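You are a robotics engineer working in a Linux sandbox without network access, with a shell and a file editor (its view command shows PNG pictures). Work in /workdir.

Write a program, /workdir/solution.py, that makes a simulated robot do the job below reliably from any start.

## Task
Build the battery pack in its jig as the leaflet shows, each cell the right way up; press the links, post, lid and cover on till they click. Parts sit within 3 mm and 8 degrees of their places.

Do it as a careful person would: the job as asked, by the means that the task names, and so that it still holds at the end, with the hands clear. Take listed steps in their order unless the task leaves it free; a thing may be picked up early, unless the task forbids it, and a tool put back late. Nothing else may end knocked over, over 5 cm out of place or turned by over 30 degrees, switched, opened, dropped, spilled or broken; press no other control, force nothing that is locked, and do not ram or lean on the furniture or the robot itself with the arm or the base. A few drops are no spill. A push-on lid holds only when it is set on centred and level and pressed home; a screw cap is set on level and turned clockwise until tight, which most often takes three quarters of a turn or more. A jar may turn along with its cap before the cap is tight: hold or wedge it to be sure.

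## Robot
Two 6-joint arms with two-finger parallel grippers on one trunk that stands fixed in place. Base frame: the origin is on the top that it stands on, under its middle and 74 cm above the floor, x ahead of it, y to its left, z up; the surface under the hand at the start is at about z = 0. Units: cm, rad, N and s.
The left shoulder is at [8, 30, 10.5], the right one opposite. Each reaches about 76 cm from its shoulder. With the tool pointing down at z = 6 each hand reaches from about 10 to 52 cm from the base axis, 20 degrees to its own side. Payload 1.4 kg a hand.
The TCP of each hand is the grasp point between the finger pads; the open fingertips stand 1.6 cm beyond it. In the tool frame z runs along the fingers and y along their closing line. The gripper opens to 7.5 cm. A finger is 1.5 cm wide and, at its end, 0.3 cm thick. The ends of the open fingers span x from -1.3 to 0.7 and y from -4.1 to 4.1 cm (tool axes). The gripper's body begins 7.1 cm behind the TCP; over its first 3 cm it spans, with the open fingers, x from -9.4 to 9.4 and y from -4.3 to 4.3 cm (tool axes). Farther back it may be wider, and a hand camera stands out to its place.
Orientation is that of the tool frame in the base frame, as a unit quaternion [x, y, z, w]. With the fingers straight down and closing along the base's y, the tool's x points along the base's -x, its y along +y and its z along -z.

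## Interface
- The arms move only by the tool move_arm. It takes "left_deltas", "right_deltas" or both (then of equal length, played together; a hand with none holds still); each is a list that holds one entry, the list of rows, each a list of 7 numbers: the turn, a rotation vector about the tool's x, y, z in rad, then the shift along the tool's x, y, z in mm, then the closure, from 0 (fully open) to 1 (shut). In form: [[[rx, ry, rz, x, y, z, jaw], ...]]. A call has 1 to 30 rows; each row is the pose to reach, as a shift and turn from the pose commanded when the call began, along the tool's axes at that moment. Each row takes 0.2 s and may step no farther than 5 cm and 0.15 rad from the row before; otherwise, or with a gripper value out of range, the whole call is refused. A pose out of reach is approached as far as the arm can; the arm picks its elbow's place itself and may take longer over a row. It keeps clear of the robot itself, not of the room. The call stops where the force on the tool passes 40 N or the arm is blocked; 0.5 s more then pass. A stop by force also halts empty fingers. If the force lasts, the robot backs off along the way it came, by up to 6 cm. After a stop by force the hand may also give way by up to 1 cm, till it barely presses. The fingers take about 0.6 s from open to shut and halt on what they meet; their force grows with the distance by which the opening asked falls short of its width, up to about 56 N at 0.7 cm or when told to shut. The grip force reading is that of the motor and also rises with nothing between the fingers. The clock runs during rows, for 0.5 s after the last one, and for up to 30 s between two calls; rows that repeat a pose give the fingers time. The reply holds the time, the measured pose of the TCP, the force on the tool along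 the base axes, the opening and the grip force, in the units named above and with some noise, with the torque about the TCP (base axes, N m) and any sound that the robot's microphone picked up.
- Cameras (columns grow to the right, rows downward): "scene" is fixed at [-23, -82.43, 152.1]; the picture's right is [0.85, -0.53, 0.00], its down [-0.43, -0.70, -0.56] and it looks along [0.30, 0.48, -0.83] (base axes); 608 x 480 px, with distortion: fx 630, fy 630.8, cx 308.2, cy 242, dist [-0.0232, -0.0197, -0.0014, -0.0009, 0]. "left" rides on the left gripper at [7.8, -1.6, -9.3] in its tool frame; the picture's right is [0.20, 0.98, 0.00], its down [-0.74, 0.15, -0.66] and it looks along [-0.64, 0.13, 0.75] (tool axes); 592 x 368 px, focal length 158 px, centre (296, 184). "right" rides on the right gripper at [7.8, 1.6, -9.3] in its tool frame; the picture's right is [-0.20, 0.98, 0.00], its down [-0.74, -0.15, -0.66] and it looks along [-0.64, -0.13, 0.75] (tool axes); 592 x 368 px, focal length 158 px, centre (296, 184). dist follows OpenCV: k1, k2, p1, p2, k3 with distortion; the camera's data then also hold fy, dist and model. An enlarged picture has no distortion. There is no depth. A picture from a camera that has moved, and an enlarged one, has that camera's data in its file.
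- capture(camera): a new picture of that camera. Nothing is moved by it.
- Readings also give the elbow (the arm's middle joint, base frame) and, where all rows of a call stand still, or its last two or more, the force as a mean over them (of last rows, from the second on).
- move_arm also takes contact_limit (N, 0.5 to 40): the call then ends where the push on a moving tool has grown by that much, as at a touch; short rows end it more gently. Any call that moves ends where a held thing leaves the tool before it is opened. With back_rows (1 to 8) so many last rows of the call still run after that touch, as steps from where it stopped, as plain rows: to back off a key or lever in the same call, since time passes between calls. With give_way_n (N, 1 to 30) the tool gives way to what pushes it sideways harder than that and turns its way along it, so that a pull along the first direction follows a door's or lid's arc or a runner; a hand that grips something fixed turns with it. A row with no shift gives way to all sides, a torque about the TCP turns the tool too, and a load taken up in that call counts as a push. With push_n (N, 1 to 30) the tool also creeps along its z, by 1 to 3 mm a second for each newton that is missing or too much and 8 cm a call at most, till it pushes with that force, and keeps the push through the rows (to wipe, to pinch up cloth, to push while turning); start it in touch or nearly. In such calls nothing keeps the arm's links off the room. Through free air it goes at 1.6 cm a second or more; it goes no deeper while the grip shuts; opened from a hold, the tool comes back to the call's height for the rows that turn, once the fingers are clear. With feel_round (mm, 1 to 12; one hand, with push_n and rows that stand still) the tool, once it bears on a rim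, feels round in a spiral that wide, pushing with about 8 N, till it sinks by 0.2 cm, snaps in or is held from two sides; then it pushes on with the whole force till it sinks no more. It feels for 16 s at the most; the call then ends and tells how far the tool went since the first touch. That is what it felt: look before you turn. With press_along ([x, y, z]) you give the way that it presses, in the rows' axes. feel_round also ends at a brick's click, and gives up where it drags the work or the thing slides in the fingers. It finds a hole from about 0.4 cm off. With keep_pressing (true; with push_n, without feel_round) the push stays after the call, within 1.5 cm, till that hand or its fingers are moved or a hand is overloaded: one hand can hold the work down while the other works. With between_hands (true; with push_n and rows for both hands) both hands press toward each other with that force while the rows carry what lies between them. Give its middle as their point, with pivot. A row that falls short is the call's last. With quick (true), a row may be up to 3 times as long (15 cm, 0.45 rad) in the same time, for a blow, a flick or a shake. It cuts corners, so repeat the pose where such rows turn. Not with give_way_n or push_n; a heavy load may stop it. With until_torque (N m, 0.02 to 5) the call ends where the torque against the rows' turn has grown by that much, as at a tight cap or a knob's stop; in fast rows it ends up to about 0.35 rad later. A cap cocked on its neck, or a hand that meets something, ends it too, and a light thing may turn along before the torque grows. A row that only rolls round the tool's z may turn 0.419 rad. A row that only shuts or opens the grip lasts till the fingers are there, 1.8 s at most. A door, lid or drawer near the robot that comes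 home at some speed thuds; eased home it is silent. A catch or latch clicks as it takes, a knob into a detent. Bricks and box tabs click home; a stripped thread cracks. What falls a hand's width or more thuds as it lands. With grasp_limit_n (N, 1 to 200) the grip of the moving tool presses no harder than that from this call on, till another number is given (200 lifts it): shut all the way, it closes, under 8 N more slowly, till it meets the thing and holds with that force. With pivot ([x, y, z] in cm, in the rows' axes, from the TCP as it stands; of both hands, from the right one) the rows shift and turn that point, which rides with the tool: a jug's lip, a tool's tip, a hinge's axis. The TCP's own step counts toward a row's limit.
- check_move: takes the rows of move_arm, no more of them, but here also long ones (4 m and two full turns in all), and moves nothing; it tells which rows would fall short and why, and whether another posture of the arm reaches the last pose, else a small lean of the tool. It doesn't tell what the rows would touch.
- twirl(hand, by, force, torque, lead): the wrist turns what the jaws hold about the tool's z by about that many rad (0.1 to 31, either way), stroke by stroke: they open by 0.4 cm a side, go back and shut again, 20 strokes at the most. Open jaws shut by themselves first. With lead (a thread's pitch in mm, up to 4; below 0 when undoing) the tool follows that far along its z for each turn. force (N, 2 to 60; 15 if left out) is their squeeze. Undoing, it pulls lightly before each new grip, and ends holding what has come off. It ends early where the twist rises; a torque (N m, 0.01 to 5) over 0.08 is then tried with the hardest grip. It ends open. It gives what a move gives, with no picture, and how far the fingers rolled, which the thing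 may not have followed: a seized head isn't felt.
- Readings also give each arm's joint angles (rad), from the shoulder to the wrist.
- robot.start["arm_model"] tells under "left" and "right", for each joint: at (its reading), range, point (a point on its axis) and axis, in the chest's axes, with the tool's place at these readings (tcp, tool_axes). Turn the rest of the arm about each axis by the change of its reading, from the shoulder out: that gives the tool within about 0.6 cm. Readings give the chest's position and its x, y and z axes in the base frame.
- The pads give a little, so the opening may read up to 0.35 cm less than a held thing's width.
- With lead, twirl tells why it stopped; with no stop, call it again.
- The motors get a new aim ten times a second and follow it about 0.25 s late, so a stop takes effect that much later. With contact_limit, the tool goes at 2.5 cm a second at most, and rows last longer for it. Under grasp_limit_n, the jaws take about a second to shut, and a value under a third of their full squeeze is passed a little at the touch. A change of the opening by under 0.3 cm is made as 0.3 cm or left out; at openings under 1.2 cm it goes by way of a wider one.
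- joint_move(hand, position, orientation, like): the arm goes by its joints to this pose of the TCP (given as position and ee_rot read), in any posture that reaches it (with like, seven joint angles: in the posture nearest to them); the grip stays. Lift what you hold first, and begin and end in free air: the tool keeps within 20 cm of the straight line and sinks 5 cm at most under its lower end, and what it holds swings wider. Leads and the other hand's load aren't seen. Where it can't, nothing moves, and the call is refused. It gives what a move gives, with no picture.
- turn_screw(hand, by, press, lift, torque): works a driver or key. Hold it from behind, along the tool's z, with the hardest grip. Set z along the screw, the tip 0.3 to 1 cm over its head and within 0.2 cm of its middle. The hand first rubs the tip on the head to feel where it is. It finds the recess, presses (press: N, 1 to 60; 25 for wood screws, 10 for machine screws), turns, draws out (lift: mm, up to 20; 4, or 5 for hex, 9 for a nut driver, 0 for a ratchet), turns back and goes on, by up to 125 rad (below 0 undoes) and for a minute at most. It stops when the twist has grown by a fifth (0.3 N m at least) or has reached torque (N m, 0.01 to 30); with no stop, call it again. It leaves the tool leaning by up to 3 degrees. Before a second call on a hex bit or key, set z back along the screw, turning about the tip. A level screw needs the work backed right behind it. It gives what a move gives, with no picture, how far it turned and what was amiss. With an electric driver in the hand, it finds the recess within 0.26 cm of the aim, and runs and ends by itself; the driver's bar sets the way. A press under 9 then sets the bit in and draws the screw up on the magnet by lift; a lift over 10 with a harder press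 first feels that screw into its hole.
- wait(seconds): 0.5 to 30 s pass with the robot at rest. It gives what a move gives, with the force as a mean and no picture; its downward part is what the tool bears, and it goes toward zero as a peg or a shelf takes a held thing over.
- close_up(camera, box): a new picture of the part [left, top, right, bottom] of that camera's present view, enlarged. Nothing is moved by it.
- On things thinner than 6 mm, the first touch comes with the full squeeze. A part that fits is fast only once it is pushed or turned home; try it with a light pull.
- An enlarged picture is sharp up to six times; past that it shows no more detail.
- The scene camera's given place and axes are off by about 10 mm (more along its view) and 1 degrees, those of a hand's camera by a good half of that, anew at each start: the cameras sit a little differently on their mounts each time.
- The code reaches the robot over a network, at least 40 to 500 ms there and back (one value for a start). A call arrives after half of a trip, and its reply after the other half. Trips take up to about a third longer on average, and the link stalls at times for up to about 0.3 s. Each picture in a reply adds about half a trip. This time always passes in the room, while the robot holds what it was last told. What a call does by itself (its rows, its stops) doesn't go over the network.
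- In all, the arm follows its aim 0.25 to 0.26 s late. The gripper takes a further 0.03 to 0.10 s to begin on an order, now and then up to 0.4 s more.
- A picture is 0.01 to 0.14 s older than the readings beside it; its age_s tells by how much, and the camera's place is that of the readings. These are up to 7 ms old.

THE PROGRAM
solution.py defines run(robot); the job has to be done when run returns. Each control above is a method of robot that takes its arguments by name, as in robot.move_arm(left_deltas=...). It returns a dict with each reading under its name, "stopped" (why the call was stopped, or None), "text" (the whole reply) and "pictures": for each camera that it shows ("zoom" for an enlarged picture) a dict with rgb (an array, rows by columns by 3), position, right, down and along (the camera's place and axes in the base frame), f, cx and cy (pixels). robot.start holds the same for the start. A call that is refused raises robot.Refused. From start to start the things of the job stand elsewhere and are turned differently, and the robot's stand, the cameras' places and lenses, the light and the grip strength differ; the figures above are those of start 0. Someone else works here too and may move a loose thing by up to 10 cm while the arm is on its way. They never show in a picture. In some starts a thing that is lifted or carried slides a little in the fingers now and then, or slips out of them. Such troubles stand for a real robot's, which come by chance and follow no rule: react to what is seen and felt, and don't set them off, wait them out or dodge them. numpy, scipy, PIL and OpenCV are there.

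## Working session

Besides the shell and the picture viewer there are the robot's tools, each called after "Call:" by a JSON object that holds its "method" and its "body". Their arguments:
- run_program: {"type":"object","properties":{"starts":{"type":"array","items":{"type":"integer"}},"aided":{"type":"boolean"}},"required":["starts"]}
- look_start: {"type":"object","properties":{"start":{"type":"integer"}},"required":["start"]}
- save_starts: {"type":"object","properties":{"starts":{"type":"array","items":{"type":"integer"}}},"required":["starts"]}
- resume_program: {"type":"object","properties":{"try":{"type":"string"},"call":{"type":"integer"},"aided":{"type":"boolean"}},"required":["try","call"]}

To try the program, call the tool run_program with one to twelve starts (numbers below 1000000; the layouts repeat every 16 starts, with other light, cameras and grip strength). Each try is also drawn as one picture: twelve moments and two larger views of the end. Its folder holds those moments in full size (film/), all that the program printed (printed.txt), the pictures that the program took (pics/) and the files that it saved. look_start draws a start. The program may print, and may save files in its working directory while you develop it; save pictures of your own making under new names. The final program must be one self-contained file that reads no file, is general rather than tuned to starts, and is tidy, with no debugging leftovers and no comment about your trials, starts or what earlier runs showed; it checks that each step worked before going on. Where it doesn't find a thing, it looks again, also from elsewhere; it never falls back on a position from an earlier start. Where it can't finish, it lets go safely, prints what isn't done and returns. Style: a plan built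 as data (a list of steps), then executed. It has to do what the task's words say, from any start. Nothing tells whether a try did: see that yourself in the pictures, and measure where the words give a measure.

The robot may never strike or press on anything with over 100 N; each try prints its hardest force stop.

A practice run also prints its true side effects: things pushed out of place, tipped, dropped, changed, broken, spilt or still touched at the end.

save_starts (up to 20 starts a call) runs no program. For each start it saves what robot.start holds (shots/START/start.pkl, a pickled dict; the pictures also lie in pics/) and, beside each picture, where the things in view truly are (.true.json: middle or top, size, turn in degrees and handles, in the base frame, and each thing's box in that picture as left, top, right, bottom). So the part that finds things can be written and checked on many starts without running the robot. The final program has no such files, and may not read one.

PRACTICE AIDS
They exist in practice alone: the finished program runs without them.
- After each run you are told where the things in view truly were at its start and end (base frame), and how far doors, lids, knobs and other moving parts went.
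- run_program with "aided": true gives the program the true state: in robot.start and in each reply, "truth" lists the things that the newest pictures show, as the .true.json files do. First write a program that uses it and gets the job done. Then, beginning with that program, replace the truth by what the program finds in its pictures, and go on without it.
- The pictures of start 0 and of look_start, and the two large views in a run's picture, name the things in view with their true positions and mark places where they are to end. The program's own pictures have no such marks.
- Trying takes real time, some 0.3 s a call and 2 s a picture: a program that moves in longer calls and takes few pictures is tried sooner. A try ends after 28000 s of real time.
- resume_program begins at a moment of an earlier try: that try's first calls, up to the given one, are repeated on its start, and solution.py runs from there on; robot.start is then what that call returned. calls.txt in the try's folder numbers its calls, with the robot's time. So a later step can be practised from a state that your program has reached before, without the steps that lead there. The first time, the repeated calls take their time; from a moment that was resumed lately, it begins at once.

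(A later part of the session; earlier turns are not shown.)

```bash
cd /workdir; grep END runs/048*/out.txt | cut -c10-60 | tr '\n' ';'; echo; awk '/TEXT.*left the tool/{f=1} f' runs/048_start1661/out.txt | grep -vE "^  P|TEXT" | cut -c1-165 | head -70
```

```text
start1653/out.txt:END real 2505 cpu 116;start1656/out.txt:END real 2507 cpu 137;start1657/out.txt:END real 2756 cpu 128;start1658/out.txt:END real 3005 cpu 147;start1659/out.txt:END real 2980 cpu 188;start1660/out.txt:END real 2369 cpu 137;start1661/out.txt:END real 4220 cpu 468;start1662/out.txt:END real 2820 cpu 100;start1665/out.txt:END real 2975 cpu 175;start1667/out.txt:END real 2898 cpu 134;start1668/out.txt:END real 2539 cpu 119;start1671/out.txt:END real 2708 cpu 128;
RECOVER 1
VIEW missing cell cpu 0.4/80
  M 189 r rack e0.93 p0.90 OK (31.91 -6.46 0.00 y98.6 t0.2) step [ 0.19  0.05  0.04 -0.16  1.38 -0.57]
  M 190 r cell e0.85 p0.05 OK (43.04 -19.09 1.08 y-6.6 t90.1) step [-0.66  0.09  0.01  0.41 -0.    0.98]
  M 191 r cell e0.21 p0.08 askew -- (41.35 -19.03 1.70 y167.9 t38.5) step [-1.77 -1.52  0.01  1.63 -1.82  0.7 ]
  M 192 r cell e0.23 p0.04 askew -- (41.30 -19.01 1.85 y165.1 t38.6) step [-1.12 -0.12 -0.    1.31 -0.02  0.85]
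  M 193 r cell e0.83 p0.08 askew -- (43.14 -19.10 0.99 y-6.7 t90.0) step [ 0.39 -1.54 -0.    2.16  0.34 -1.99]
  M 194 r cell e0.87 p0.08 askew -- (43.10 -19.10 1.03 y-6.6 t90.1) step [ 0.04 -0.1   0.    0.35  0.04 -0.39]
  M 195 r cell e0.17 p-0.11 askew -- (42.51 -19.42 0.81 y-167.8 t30.1) step [-2.8   0.17  0.    0.59 -1.27 -0.56]
  M 196 r cell e0.19 p-0.02 askew -- (42.72 -19.10 0.81 y-173.4 t30.6) step [-8.22  0.5   0.02 -2.12 -2.94  1.26]
VIEW missing  cpu 1.7/82
NEXT_MOVE right cell (43.01 -19.09 1.12 y-6.6 t90.0) w2.2 tool [ 42.94 -19.09   2.24] tilt 42  drop 0.00 final False cpu 0.1/82
  M 197 r sensor stand e0.81 p0.54 OK (47.97 -44.67 0.11 y98.6 t0.2) step [-0.09  0.13 -0.05 -0.77 -0.28  1.16]
  M 198 r cell e0.83 p-0.15 -- (43.24 -19.17 1.12 y-7.1 t89.8) step [ 0.49 -0.23  0.01 -0.05 -0.46  2.43]
  M 199 r cell e0.15 p-0.26 askew -- (43.25 -20.16 0.31 y-152.0 t46.6) step [-4.86  3.92 -0.    1.7  -0.28  1.06]
  M 200 r cell e0.27 p-0.25 askew -- (43.41 -19.77 -0.46 y-157.1 t55.3) step [-11.84  -7.79  -0.    -7.7   -3.    -3.16]
  M 201 r cell e0.56 p-0.29 askew -- (43.06 -19.17 0.61 y-175.7 t24.8) step [ 1.74 -2.5  -0.    0.46 -0.04  3.46]
  M 202 r cell e0.56 p-0.33 askew -- (43.42 -19.24 0.45 y-171.5 t24.8) step [-0.05  0.01 -0.01 -3.75  1.17 -0.02]
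VIEW missing cell cpu 1.5/84
  M 203 r rack e0.95 p0.93 OK (31.98 -6.49 0.05 y98.5 t0.2) step [ 0.13  0.05 -0.03 -0.63  0.69 -0.13]
  M 204 r cell e0.58 p0.77 -- (43.06 -19.24 1.16 y-7.1 t89.8) step [-2.3  -0.22 -0.01 -0.4  -1.32 -1.54]
  M 205 r cell e0.52 p0.29 -- (46.40 -19.70 1.24 y172.9 t90.1) step [-4.62  0.13  0.   -1.19 -0.88 -0.21]
  M 206 r cell e0.15 p0.32 -- (43.18 -20.45 1.11 y18.6 t90.0) step [ 6.07 -0.    0.    0.13  3.35  1.16]
  M 207 r cell e0.66 p0.83 askew OK (43.02 -19.31 1.29 y-6.7 t90.2) step [ 1.1  -3.29  0.   -0.26 -0.88 -1.09]
  M 208 r cell e0.72 p0.89 askew OK (43.08 -19.25 1.17 y-8.1 t88.1) step [-1.31  2.07 -0.   -1.15 -0.71  0.46]
  M 209 r cell e0.66 p0.88 askew OK (43.06 -19.28 1.22 y-8.0 t88.1) step [ 5.12 -4.84  0.   -8.28 -4.29 -1.72]
  M 210 r cell e0.72 p0.89 askew OK (43.08 -19.25 1.17 y-8.1 t88.1) step [-0.06  0.03 -0.   -0.56 -0.34  0.05]
  M 211 r cell e0.53 p0.69 askew -- (42.84 -19.63 1.88 y-3.2 t96.7) step [  3.23  -8.13   0.01 -11.02  -7.35   1.61]
  M 212 r cell e0.70 p0.79 askew OK (42.95 -19.42 1.49 y-5.3 t92.7) step [-2.11  4.05  0.   -3.74 -2.07  1.39]
VIEW missing  cpu 2.6/87
NEXT_MOVE right cell (43.07 -19.25 1.18 y-8.1 t88.1) w2.2 tool [ 43.06 -19.25   1.99] tilt 38  drop 0.00 final False cpu 4.8/92
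  M 213 r sensor stand e0.87 p0.51 OK (48.05 -44.58 0.09 y98.8 t0.2) step [-0.13  0.07  0.09  0.06 -1.3   0.91]
  M 214 r cell e0.85 p-0.07 askew -- (43.19 -19.03 1.12 y-7.0 t89.7) step [ 1.09 -1.6   0.   -0.6  -2.35  0.82]
  M 215 r cell e0.23 p-0.09 askew -- (42.77 -19.08 0.16 y-179.0 t30.4) step [ 2.07 -1.65  0.    0.52  0.08 -1.28]
  M 216 r cell e0.22 p-0.13 askew -- (42.71 -19.08 0.17 y-174.8 t31.2) step [ 0.01 -0.82  0.    0.63 -0.07 -0.16]
  M 217 r cell e0.27 p0.08 askew -- (43.81 -19.68 -0.55 y-150.8 t48.1) step [-14.09   1.84  -0.01  -7.83  -0.89  -0.57]
  M 218 r cell e0.32 p0.12 askew -- (43.93 -19.71 -0.61 y-169.5 t46.1) step [ 0.74  2.04 -0.   -1.28  0.53  0.42]
  M 219 r cell e0.27 p-0.11 askew -- (42.57 -19.05 0.11 y-179.6 t39.8) step [ 0.64 -2.18 -0.   -2.57  0.23 -1.37]
  M 220 r cell e0.28 p-0.10 askew -- (42.60 -19.07 0.08 y-178.6 t40.5) step [ 0.21 -0.67 -0.   -0.42  0.22  0.01]
VIEW missing cell cpu 2.3/94
  M 221 r rack e0.95 p0.91 OK (31.99 -6.47 0.06 y98.5 t0.1) step [ 0.1   0.01 -0.03 -0.34  0.52 -0.01]
  M 222 r cell e0.56 p0.76 -- (43.06 -19.24 1.13 y-7.0 t90.0) step [-0.39 -0.02 -0.   -0.07 -0.62 -1.23]
  M 223 r cell e0.57 p0.76 -- (43.06 -19.23 1.12 y-7.1 t89.9) step [-18.96  -0.07  -0.01   0.01  -8.49  -0.03]
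  M 224 r cell e0.56 p0.76 -- (43.05 -19.25 1.13 y-6.9 t90.0) step [14.34 -0.01 -0.   -0.11  7.24  2.  ]
  M 225 r cell e0.70 p0.87 askew OK (43.10 -19.20 1.04 y-8.1 t88.0) step [-2.68 -1.88 -0.    2.5   0.46 -1.41]
  M 226 r cell e0.70 p0.86 askew OK (43.10 -19.20 1.05 y-8.2 t88.0) step [-0.01  0.01 -0.    0.09  0.05 -0.  ]
  M 227 r cell e0.64 p0.88 askew OK (43.16 -19.18 0.99 y-9.8 t85.3) step [ 7.01 -3.19  0.   -6.21 -1.9  -1.9 ]
  M 228 r cell e0.70 p0.86 askew OK (43.10 -19.20 1.05 y-8.2 t88.0) step [ 1.6  -2.65 -0.    0.6   0.35 -0.49]
  M 229 r cell e0.60 p0.81 askew -- (43.05 -19.45 1.50 y-8.1 t88.0) step [-7.09 -3.58  0.   -4.72 -6.85  1.72]
  M 230 r cell e0.58 p0.81 askew -- (43.03 -19.28 1.19 y-6.3 t91.2) step [ 1.86 -3.15  0.   -3.05 -1.71 -0.53]
VIEW missing  cpu 2.5/97
NEXT_MOVE right cell (43.10 -19.19 1.03 y-8.1 t88.0) w2.2 tool [ 43.09 -19.19   1.84] tilt 38  drop 0.00 final False cpu 4.9/102
  M 231 r sensor stand e0.87 p0.56 OK (48.05 -44.59 0.09 y98.8 t0.2) step [-0.13  0.07  0.08 -0.02 -1.14  0.88]
  M 232 r cell e0.84 p-0.09 askew -- (43.17 -19.03 1.10 y-7.0 t89.7) step [ 1.16 -1.71 -0.    0.65 -1.7   0.42]
  M 233 r cell e0.26 p-0.17 askew -- (42.91 -19.14 -0.04 y-171.7 t32.3) step [-1.37 -1.46  0.   -2.21 -0.77 -1.59]
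  M 234 r cell e0.27 p-0.14 askew -- (42.94 -19.14 -0.07 y-174.2 t32.9) step [-0.27 -0.58 -0.   -0.44  0.07 -0.1 ]
VIEW missing cell cpu 1.8/104
  M 235 r rack e0.94 p0.90 OK (32.04 -6.44 0.06 y98.5 t0.2) step [ 0.04  0.01 -0.06 -0.16  0.04  0.01]
  M 236 r cell e0.58 p0.76 -- (43.05 -19.24 1.15 y-7.4 t89.8) step [-0.53 -0.18 -0.01 -0.26 -0.62 -1.31]
  M 237 r cell e0.30 p0.62 -- (43.03 -19.67 1.11 y-0.4 t90.0) step [ 8.98  0.   -0.    0.15  3.73  1.45]
  M 238 r cell e0.23 p0.77 -- (43.23 -18.89 1.12 y-15.1 t90.0) step [-16.37  -0.03  -0.01   0.04  -5.76  -1.69]
  M 239 r cell e0.71 p0.89 askew OK (43.07 -19.24 1.14 y-8.3 t88.2) step [-3.53 -1.2   0.    2.12 -1.5  -0.85]
  M 240 r cell e0.70 p0.89 askew OK (43.07 -19.24 1.14 y-8.3 t88.2) step [-0.01 -0.01  0.    0.    0.    0.  ]
  M 241 r cell e0.66 p0.85 askew OK (43.01 -19.32 1.28 y-7.0 t90.3) step [ 5.17 -4.89  0.01 -4.86 -2.74 -0.83]
  M 242 r cell e0.69 p0.89 askew OK (43.07 -19.25 1.15 y-8.3 t88.2) step [-1.3   2.08  0.   -1.29 -0.79  0.48]
  M 243 r cell e0.55 p0.70 askew -- (42.85 -19.58 1.77 y-3.4 t96.8) step [-4.48  6.19  0.   -4.3  -3.19  0.39]
  M 244 r cell e0.69 p0.89 askew OK (43.07 -19.26 1.16 y-8.3 t88.2) step [-4.97  8.58  0.   -5.82 -3.37  2.69]
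VIEW missing  cpu 2.7/107
NEXT_MOVE right cell (43.07 -19.25 1.14 y-8.3 t88.2) w2.2 tool [ 43.06 -19.25   1.94] tilt 38  drop 0.00 final False cpu 4.8/112
  M 245 r sensor stand e0.84 p0.49 OK (48.07 -44.55 0.07 y98.8 t0.2) step [-0.13  0.04  0.1   0.35 -1.34  0.68]
```

```bash
cd /workdir && awk '/ACCOMPLISH link 3/{f=1} /ACCOMPLISH link 4/{f=0} f' runs/048_start1659/out.txt | grep -vE "TEXT" | grep -vE "  M .* (jig|sensor stand|rack) "| cut -c1-150 | head -75
```

```text
ACCOMPLISH link 3 ============================== cpu 3.0/76
NEXT_MOVE right link (21.42 -34.57 0.00 y-177.3 t0.1) w4.4 tool [ 21.41 -34.4    1.99] tilt 10  drop 0.00 final False cpu 0.1/76
  P r t738.4 n1 [29.66 -3.9  13.  ] off [-1.65 -0.16 -0.1 ] c F [-1. -1. -1.] g2.23 
  P r t750.1 n50 [ 21.35 -34.35   9.35] off [0.12 1.32 4.05] c F [ 2. -1.  2.] g2.23 
  P r t751.1 n1 [ 21.32 -34.35   9.21] off [0.06 1.01 0.37] c F [1. 0. 0.] g5.92 
VIEW missing  cpu 0.2/76
  M 179 r link e0.99 p0.85 OK (21.43 -34.58 0.06 y-177.5 t0.5) step [ 0.46 -0.05 -0.16 -0.12  0.12  0.56]
  P r t753.4 n2 [ 21.4  -34.24   4.79] off [-0.13  1.23 -2.02] w F [-1.  1.  0.] g5.92 
  P r t755.3 n4 [ 21.29 -34.39   1.94] off [-1.19 -0.23 -0.52] w F [0. 1. 0.] g5.92 
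  P r t756.6 n1 [ 21.18 -34.37   1.81] off [1.22 0.35 1.9 ] c F [-1. -1.  1.] g0.00 
  P r t758.0 n1 [ 21.16 -34.39   1.81] off [1.02 0.14 1.9 ] c F [1. 0. 1.] g5.88 
RECOVER 1
  P l t758.9 n1 [24.35 40.46 17.16] off [-1.51  0.03  0.38] c F [-2. -2. -2.] g2.81 
  P r t759.8 n1 [ 21.17 -34.39   1.83] off [0.1  0.01 0.21] c F [2. 0. 0.] g5.88 
  P r t760.8 n1 [ 21.34 -34.4    4.99] off [ 1.64 -0.18  1.59] w F [-2.  0. -3.] g5.88 
NEXT_MOVE right link (21.42 -34.54 0.01 y-177.5 t0.2) w4.4 tool [ 21.43 -34.71   1.99] tilt 10  drop 0.00 final False cpu 0.0/77
  P r t761.7 n1 [ 21.35 -34.44   4.99] off [-0.92  0.38 -2.9 ] c F [-1.  0. -1.] g5.88 
  P r t774.1 n53 [ 21.51 -34.68   9.11] off [ 1.07 -1.13  0.92] c F [ 1. -0.  2.] g5.88 
  P r t775.0 n1 [ 21.49 -34.67   9.11] off [ 0.39 -1.21  0.21] c F [2. 1. 1.] g5.88 
  M 181 r link e0.00 p-1.00 -- (21.42 -34.54 0.01 y-177.5 t0.2) step [-0.  0. -0.  0.  0.  0.]
  M 182 r link e0.98 p0.89 OK (12.62 -36.51 0.10 y172.0 t0.3) step [-0.19 -0.22  0.71 -0.64  0.38  0.99]
  M 183 r link e1.00 p0.31 OK (12.62 -36.52 1.01 y-8.0 t179.9) step [-0.04 -0.12  0.1  -5.18  0.43 -0.72]
  M 184 r link e1.00 p0.31 OK (12.62 -36.52 1.01 y-8.0 t179.9) step [-0.06 -0.09  1.31  3.71  0.5  -0.72]
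  M 185 r link e0.72 p0.10 -- (12.69 -36.95 0.83 y82.2 t90.4) step [ 0.37 -4.84 -0.11  0.17  0.27  0.45]
VIEW missing  cpu 2.0/79
NEXT_MOVE right link (12.62 -36.49 0.01 y172.0 t0.1) w1.6 tool [ 13.18 -36.57   1.83] tilt 35  drop 0.00 final False cpu 6.8/86
  P r t785.9 n1 [ 21.52 -34.62   9.07] off [ 0.09 -0.89 -0.2 ] c F [1. 1. 0.] g3.08 
  P r t793.8 n31 [ 18.46 -37.7    8.7 ] off [-0.51  0.66  1.58] c F [ 0. -0.  1.] g3.08 
VIEW missing  cpu 0.3/87
  M 187 r link e1.00 p0.86 OK (12.43 -36.46 0.25 y171.8 t0.2) step [ 0.06 -0.18 -0.22  1.82  0.07  2.38]
  M 188 r link e0.40 p0.22 -- (10.05 -36.14 0.05 y-7.5 t0.1) step [  0.04  -0.06 -11.99   2.35   3.24   0.45]
  P r t796.8 n4 [ 13.04 -36.6    4.82] off [-0.3  -0.21 -0.24] w F [ 0. -0.  0.] g3.08 
  P r t798.9 n5 [ 12.89 -36.53   3.04] off [-1.79  0.5  11.95] w F [ 1. -0. -0.] g3.08 stopped in row 4 (right hand): TOUCH's line, as far along as t
  P r t800.1 n2 [ 12.79 -36.49   2.93] off [-2.75  0.83 10.85] w F [ 5. -0.  4.] g3.08 
  P r t801.0 n2 [ 12.79 -36.49   2.93] off [-2.75  0.83 10.85] w F [ 5. -1.  4.] g3.08 
  P r t801.9 n2 [ 12.79 -36.49   2.93] off [-2.75  0.83 10.85] w F [ 4. -1.  4.] g3.08 
  P r t802.8 n2 [ 12.79 -36.49   2.93] off [-2.75  0.83 10.85] w F [ 5. -1.  4.] g3.08 
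  P r t803.7 n2 [ 12.79 -36.49   2.93] off [-2.75  0.83 10.85] w F [ 5. -2.  4.] g3.08 
RECOVER 2
  P l t804.6 n1 [24.35 40.48 17.19] off [0.2  0.1  0.31] c F [2. 0. 1.] g2.81 
  P r t805.6 n1 [ 12.79 -36.49   2.93] off [0. 0. 0.] c F [ 5. -1.  4.] g3.08 
  P r t806.5 n1 [ 12.67 -36.45   5.17] off [-1.27  0.47 -7.54] w F [-1.  1. -2.] g3.08 
NEXT_MOVE right link (12.50 -36.49 0.03 y171.9 t0.1) w1.6 tool [ 13.07 -36.58   1.84] tilt 35  drop 0.00 final False cpu 6.2/94
  P r t813.6 n1 [ 12.76 -36.48   5.17] off [-1.51  0.5  -4.87] c F [-0.  0. -1.] g3.08 
  P r t816.2 n9 [ 18.82 -37.75   8.75] off [-1.65  0.49 -3.12] w F [ 0.  0. -1.] g3.08 
  P r t817.1 n1 [ 18.82 -37.75   8.75] off [0.51 0.03 1.64] c F [-0. -0. -0.] g3.08 
VIEW missing  cpu 0.4/94
  M 190 r link e1.00 p0.86 OK (12.55 -36.44 0.16 y171.9 t0.1) step [-0.   -0.07  0.07 -0.24 -0.65  1.37]
  P r t819.8 n4 [ 13.06 -36.59   4.78] off [-0.73 -0.41 -0.72] w F [-1.  0.  2.] g3.08 
  P r t821.8 n5 [ 12.95 -36.55   2.6 ] off [-1.85 -0.07  7.46] w F [ 4. -1.  4.] g3.08 
  P r t822.7 n1 [ 12.95 -36.55   2.6 ] off [-1.85 -0.07  7.46] w F [ 4. -1.  4.] g3.08 
  P r t823.6 n1 [ 12.95 -36.55   2.6 ] off [-1.86 -0.06  7.45] w F [ 5. -2.  4.] g3.08 
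  P r t824.5 n1 [ 12.95 -36.55   2.6 ] off [-1.86 -0.05  7.45] w F [ 5. -1.  4.] g3.08 
  P r t825.4 n1 [ 12.95 -36.55   2.6 ] off [-1.86 -0.05  7.45] w F [ 4. -1.  4.] g3.08 
RECOVER 3
  P l t826.4 n1 [24.29 40.49 17.18] off [-0.6   0.11 -0.11] c F [ 1. -0. -0.] g2.81 
  P r t827.3 n1 [ 12.95 -36.55   2.6 ] off [0. 0. 0.] c F [ 4. -3.  4.] g3.08 
  P r t828.2 n1 [ 12.96 -36.51   4.81] off [ 0.17  0.34 -7.85] w F [-1. -1. -1.] g3.08 
NEXT_MOVE right link (12.56 -36.46 0.04 y172.0 t0.1) w1.6 tool [ 13.13 -36.54   1.85] tilt 35  drop 0.00 final False cpu 6.4/101
  P r t835.5 n1 [ 12.99 -36.51   4.82] off [-1.62  0.72 -4.86] c F [-0. -1. -2.] g3.08 
  P r t838.1 n9 [ 18.94 -37.69   8.75] off [-1.03  0.63 -3.07] w F [0. 0. 0.] g3.08 
  P r t839.0 n1 [ 18.94 -37.7    8.75] off [0.95 0.49 1.67] c F [ 1. -1.  1.] g3.08 
VIEW missing  cpu 0.4/101
  M 192 r link e1.00 p0.84 OK (12.54 -36.49 0.14 y171.9 t0.1) step [ 0.07 -0.06 -0.07  0.21  0.34  1.01]
  P r t841.6 n4 [ 12.99 -36.56   4.83] off [-1.32  0.25 -0.33] w F [-2.  1.  0.] g3.08 
  P r t843.8 n5 [ 12.95 -36.57   2.61] off [-1.69  0.13  7.43] w F [ 5. -0.  5.] g3.08 
  P r t844.7 n1 [ 12.95 -36.57   2.61] off [-1.69  0.13  7.43] w F [ 6. -2.  4.] g3.08 
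  P r t845.6 n1 [ 12.95 -36.57   2.61] off [-1.69  0.13  7.43] w F [ 6. -2.  4.] g3.08 
  P r t846.5 n1 [ 12.95 -36.57   2.61] off [-1.69  0.13  7.43] w F [ 7. -1.  5.] g3.08 
  P r t847.4 n1 [ 12.95 -36.57   2.6 ] off [-1.69  0.13  7.33] w F [ 6. -2.  5.] g3.08 
RECOVER 4
  P l t848.3 n1 [24.28 40.5  17.2 ] off [-0.1  0.1  0.2] c F [1. 0. 0.] g2.81 
  P r t849.2 n1 [ 12.95 -36.57   2.6 ] off [0. 0. 0.] c F [ 6. -2.  4.] g3.08 
  P r t850.1 n1 [ 13.02 -36.59   4.65] off [ 0.68 -0.18 -9.46] w F [-0. -1. -2.] g3.08 
NEXT_MOVE NONE cpu 20.2/122
```

```bash
cd /workdir && cp -r src src_048 2>/dev/null; ls; wc -l src/*.py; ls runs | tail -15
```

```text
__pycache__
dev
exp
pics
runs
shots
solution.py
solution_037.py
solution_042.py
src
src_034
src_036
src_037
src_041
src_042
src_048
start0
tmp
tools.py
   149 src/a_geometry.py
   137 src/b_shapes.py
   198 src/c_parts.py
   195 src/d_vision.py
   239 src/e_arm.py
   366 src/f_sight.py
   123 src/g_ground.py
   232 src/h_planner.py
   364 src/i_skills.py
    34 src/j_plan.py
  2037 total
047_start0
047_start10
047_start5
048_start1653
048_start1656
048_start1657
048_start1658
048_start1659
048_start1660
048_start1661
048_start1662
048_start1665
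048_start1667
048_start1668
048_start1671
```

```bash
cd /workdir && cat src/d_vision.py
```

```text
# ---------------------------------------------------------------- vision

# For each paint: its palest and deepest tint (log of red and of blue over green), the
# scatter of the tint, and the range of its log brightness against the table's.
PAINTS = {
    "teal": ((-0.55, -0.07), (-1.5, -0.12), 0.07, (-2.2, 0.5)),
    "green": ((-0.45, -0.55), (-0.85, -0.8), 0.1, (-1.8, 0.5)),
    "wood": ((0.2, -0.33), (0.36, -0.7), 0.04, (-1.0, 0.7)),
    "yellow": ((0.18, -0.7), (0.27, -2.1), 0.045, (-1.3, 0.7)),
    "orange": ((0.4, -0.55), (0.68, -1.5), 0.06, (-1.2, 0.6)),
    "red": ((0.6, -0.08), (1.6, -0.25), 0.1, (-1.6, 0.4)),
    "steel": ((0.0, 0.02), (-0.04, 0.14), 0.04, (-0.9, 0.5)),
    "metal": ((-0.03, 0.05), (0.15, -0.04), 0.07, (-1.2, 1.2)),
    "shiny": ((-0.03, 0.03), (0.17, -0.3), 0.06, (-1.0, 1.2)),
    "white": ((0.0, 0.0), (0.04, -0.14), 0.04, (0.0, 1.2)),
    "black": ((0.0, 0.02), (-0.06, -0.03), 0.06, (-3.0, -0.2)),
    "hole": ((0.0, 0.0), (-0.6, -0.1), 0.15, (-4.0, -1.4)),
}
RANDOM = np.random.default_rng(0)


def disc(radius):
    return cv2.getStructuringElement(cv2.MORPH_ELLIPSE, (2 * int(radius) + 1,) * 2)


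def tints(rgb):
    logs = np.log(cv2.GaussianBlur(rgb.astype(np.float32), (0, 0), 0.7) + 6)
    return np.dstack([logs[..., 0] - logs[..., 1], logs[..., 2] - logs[..., 1], logs.mean(2)])


def paint_distance(tint, pale, deep, spread, brightness):
    along = np.float32(deep) - np.float32(pale)
    away = tint[..., :2] - np.float32(pale)
    away -= np.clip(away @ along / (along @ along + 1e-9), 0, 1)[..., None] * along
    outside = tint[..., 2] - np.clip(tint[..., 2], *brightness)
    return np.sqrt((away[..., 0] ** 2 + away[..., 1] ** 2) / spread ** 2 + (outside / 0.12) ** 2)


class Picture:
    """One picture of a hand camera; all poses given to it are in the camera's axes."""

    def __init__(self, data, balance, table):
        self.rgb, self.focal = data["rgb"], data["f"]
        self.centre = np.array([data["cx"], data["cy"]]) - 0.5
        self.size = np.array(self.rgb.shape[1::-1])
        self.smooth = cv2.GaussianBlur(self.rgb.astype(np.float32), (0, 0), 0.7)
        self.tint = tints(self.rgb) - np.float32(balance)
        self.off_table = paint_distance(self.tint, table * 0.85, table * 1.3, 0.04, (-1.4, 0.6))
        self.covered = np.zeros(self.rgb.shape[:2], bool)
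        self.scores = {}

    def project(self, points):
        return self.focal * points[..., :2] / np.maximum(points[..., 2:], 0.5) + self.centre

    def rays(self, pixels):
        return np.c_[(pixels - self.centre) / self.focal, np.ones(len(pixels))]

    def inside(self, pixels, border=0):
        return ((pixels >= border) & (pixels <= self.size - 1 - border)).all(-1)

    def index(self, pixels):
        pixels = np.clip(np.rint(pixels), 0, self.size - 1).astype(int)
        return pixels[..., 1], pixels[..., 0]

    def mask(self, placed, grow=0):
        """The pixels that groups of solids at their poses take up."""
        mask = np.zeros(self.rgb.shape[:2], np.uint8)
        for solids, pose in placed:
            for solid in solids:
                corners = carry(pose, solid.corners)
                if (corners[:, 2] > 1).any():
                    hull = cv2.convexHull(np.rint(self.project(corners)).astype(np.int32))
                    cv2.fillConvexPoly(mask, hull, 1)
                    cv2.polylines(mask, [hull], True, 1, 1 + 2 * int(grow))
        return mask > 0

    def without(self, placed):
        """The same picture with some more solids covered."""
        rest = copy.copy(self)
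        rest.covered = self.covered | self.mask(placed)
        return rest

    def score(self, paint):
        """From 1 where a pixel shows this paint to -1 where it does not."""
        if paint not in self.scores:
            distance = paint_distance(self.tint, *PAINTS[paint])
            self.scores[paint] = np.clip(np.minimum(3, self.off_table) - distance, -1, 1)
        return self.scores[paint]

    def paint_match(self, shape, poses, chosen=slice(None)):
        """For each pose, the area in pixels that shows the right paint less the area that does not,
        and the whole area in view. A shape's rarer paints count more."""
        spots, paints = carry(poses, shape.spots[chosen]), shape.paints[chosen]
        normals = shape.normals[chosen] @ np.swapaxes(poses[..., :3, :3], -1, -2)
        pixels = self.project(spots)
        rows, columns = self.index(pixels)
        area = np.maximum(-(spots * normals).sum(-1), 0) / np.maximum(spots[..., 2], 2) ** 3
        area *= shape.spot_area * self.focal ** 2 * (self.inside(pixels) & ~self.covered[rows, columns])
        match = whole = np.zeros(poses.shape[:-2])
        for paint in set(paints):
            some = paints == paint
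            weight = area[..., some] * (1 if paint == shape.solids[0].paint else 2)
            match = match + (weight * self.score(paint)[rows[..., some], columns[..., some]]).sum(-1)
            whole = whole + weight.sum(-1)
        return match, whole

    def climb(self, shape, poses, steps, chosen=slice(None), tries=48, rounds=9):
        """Random search from each pose for the best match of paint; steps holds, for each, a matrix
        that turns unit noise into a likely nudge."""
        count = np.arange(len(poses))
        noise = np.zeros((len(poses), 6))
        scale = 30 / max(self.paint_match(shape, poses, chosen)[1].max(), 30)
        for size in np.geomspace(1.3, 0.06, rounds):
            trial = noise[:, None] + size * RANDOM.normal(size=(len(poses), tries, 6)) * (np.arange(tries) > 0)[:, None]
            moved = poses[:, None] @ nudge(trial @ np.swapaxes(steps, 1, 2))
            match = self.paint_match(shape, moved, chosen)[0]
            best = (match * scale - 0.25 * (trial ** 2).sum(-1)).argmax(1)
            noise = trial[count, best]
        return moved[count, best], match[count, best]

    def blur(self, shape, pose, spread):
        """By how many pixels the shape's corners may be off, for this spread of its pose."""
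        corners = shape.corners[::7]
        moved = self.project(carry(pose @ nudge(0.1 * np.linalg.cholesky(spread).T), corners))
        return 10 * np.sqrt((length(moved - self.project(carry(pose, corners))) ** 2).sum(0).mean())

    @staticmethod
    def unhidden(shape, pose, points, others, itself=True):
        seen = ~shape.hides(points, inverse(pose)[:3, 3]) if itself else np.ones(len(points), bool)
        for other, other_pose in others:
            back = inverse(other_pose)
            seen[seen] = ~other.hides(carry(back @ pose, points[seen]), back[:3, 3], 0.01)
        return seen

    def outline(self, shape, pose, others, spacing=4.0):
        """Points along the shape's visible edges, with the edges' directions."""
        edges = shape.edges
        toward = inverse(pose)[:3, 3] - edges[:, :3]
        one, other = (toward * edges[:, 6:9]).sum(1) > 0, (toward * edges[:, 9:12]).sum(1) > 0
        edges = edges[(one != other) | (one & (edges[:, 12] > 0))]
        spans = length(self.project(carry(pose, edges[:, 3:6])) - self.project(carry(pose, edges[:, :3])))
        ends = np.r_[0, np.cumsum(np.minimum(spans, 1500))]
        marks = np.arange(spacing / 2, ends[-1], spacing)
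        index = np.searchsorted(ends, marks) - 1
        along = edges[index, 3:6] - edges[index, :3]
        points = edges[index, :3] + ((marks - ends[index]) / np.diff(ends)[index])[:, None] * along
        pixels = self.project(carry(pose, points))
        keep = self.inside(pixels, 4) & ~self.covered[self.index(pixels)]
        keep[keep] = self.unhidden(shape, pose, points[keep], others)
        return points[keep], unit(along[keep])

    def nearest_edges(self, pixels, across, reach):
        """How far across each pixel the likeliest edge lies, and how clear it is (0 to 1)."""
        steps = np.arange(-reach - 1, reach + 1.01, 0.5)
        lines = pixels[:, None] + steps[:, None] * across[:, None]
        along = across[:, None, ::-1] * [-1, 1]
        profile = sum(cv2.remap(self.smooth, np.float32(lines + k * along), None, cv2.INTER_LINEAR,
                                borderMode=cv2.BORDER_REPLICATE) for k in (-1.5, 0, 1.5)) / 3
        change = profile[:, 2:] - profile[:, :-2]
        grey = change.mean(2, keepdims=True)
        slope = np.sqrt(grey[..., 0] ** 2 + 2 * ((change - grey) ** 2).sum(2))
        slope *= np.clip(np.sqrt(100 / (profile[:, 1:-1].mean(2) + 1)), 1, 1.7)
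        before, here, after, steps = slope[:, :-2], slope[:, 1:-1], slope[:, 2:], steps[2:-2]
        merit = ((here >= before) & (here > after)) * np.minimum(here, 25) * np.exp(-(steps / reach) ** 2)
        best = np.arange(len(pixels)), merit.argmax(1)
        bend = np.minimum(before[best] - 2 * here[best] + after[best], -1e-6)
        clarity = np.clip((here[best] - 3) / 7, 0, 1) * (merit[best] > 0)
        return steps[best[1]] + np.clip(0.25 * (before[best] - after[best]) / bend, -0.5, 0.5), clarity

    def fit(self, shape, pose, expected, spread, others=()):
        """Draws the shape's edges onto the picture's, from a pose near by. Gives the pose, what the
        picture tells about it (an information matrix) and the share of the edges that were met."""
        prior = np.linalg.inv(spread)
        for turn, reach in enumerate((9, 7, 5, 4, 3, 2.5, 2, 2)):
            if turn % 3 == 0:
                points, along = self.outline(shape, pose, others)
            if len(points) < 12:
                return pose, np.zeros((6, 6)), 0.0
            pixels = self.project(carry(pose, points))
            across = unit(self.project(carry(pose, points + 0.01 * along)) - pixels)[:, ::-1] * [1, -1]
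            distance, clarity = self.nearest_edges(pixels, across, reach)
            targets, scale = pixels + across * distance[:, None], max(0.9, reach / 2.5)
            for _ in range(3):
                seen = carry(pose, points)
                miss = ((self.project(seen) - targets) * across).sum(1)
                pull = np.c_[across, -(across * seen[:, :2]).sum(1) / seen[:, 2]] * self.focal / seen[:, 2:]
                pull = pull @ pose[:3, :3]
                slopes = np.c_[np.cross(points, pull), pull]
                weights = 0.3 * clarity / (scale * (1 + (miss / scale) ** 2)) ** 2
                information = slopes.T @ (slopes * weights[:, None])
                push = slopes.T @ (weights * miss) + prior @ offset(expected, pose)
                pose = pose @ nudge(-np.linalg.solve(information + prior, push))
        return pose, information, float((clarity * (np.abs(miss) < 1.1)).mean())
```

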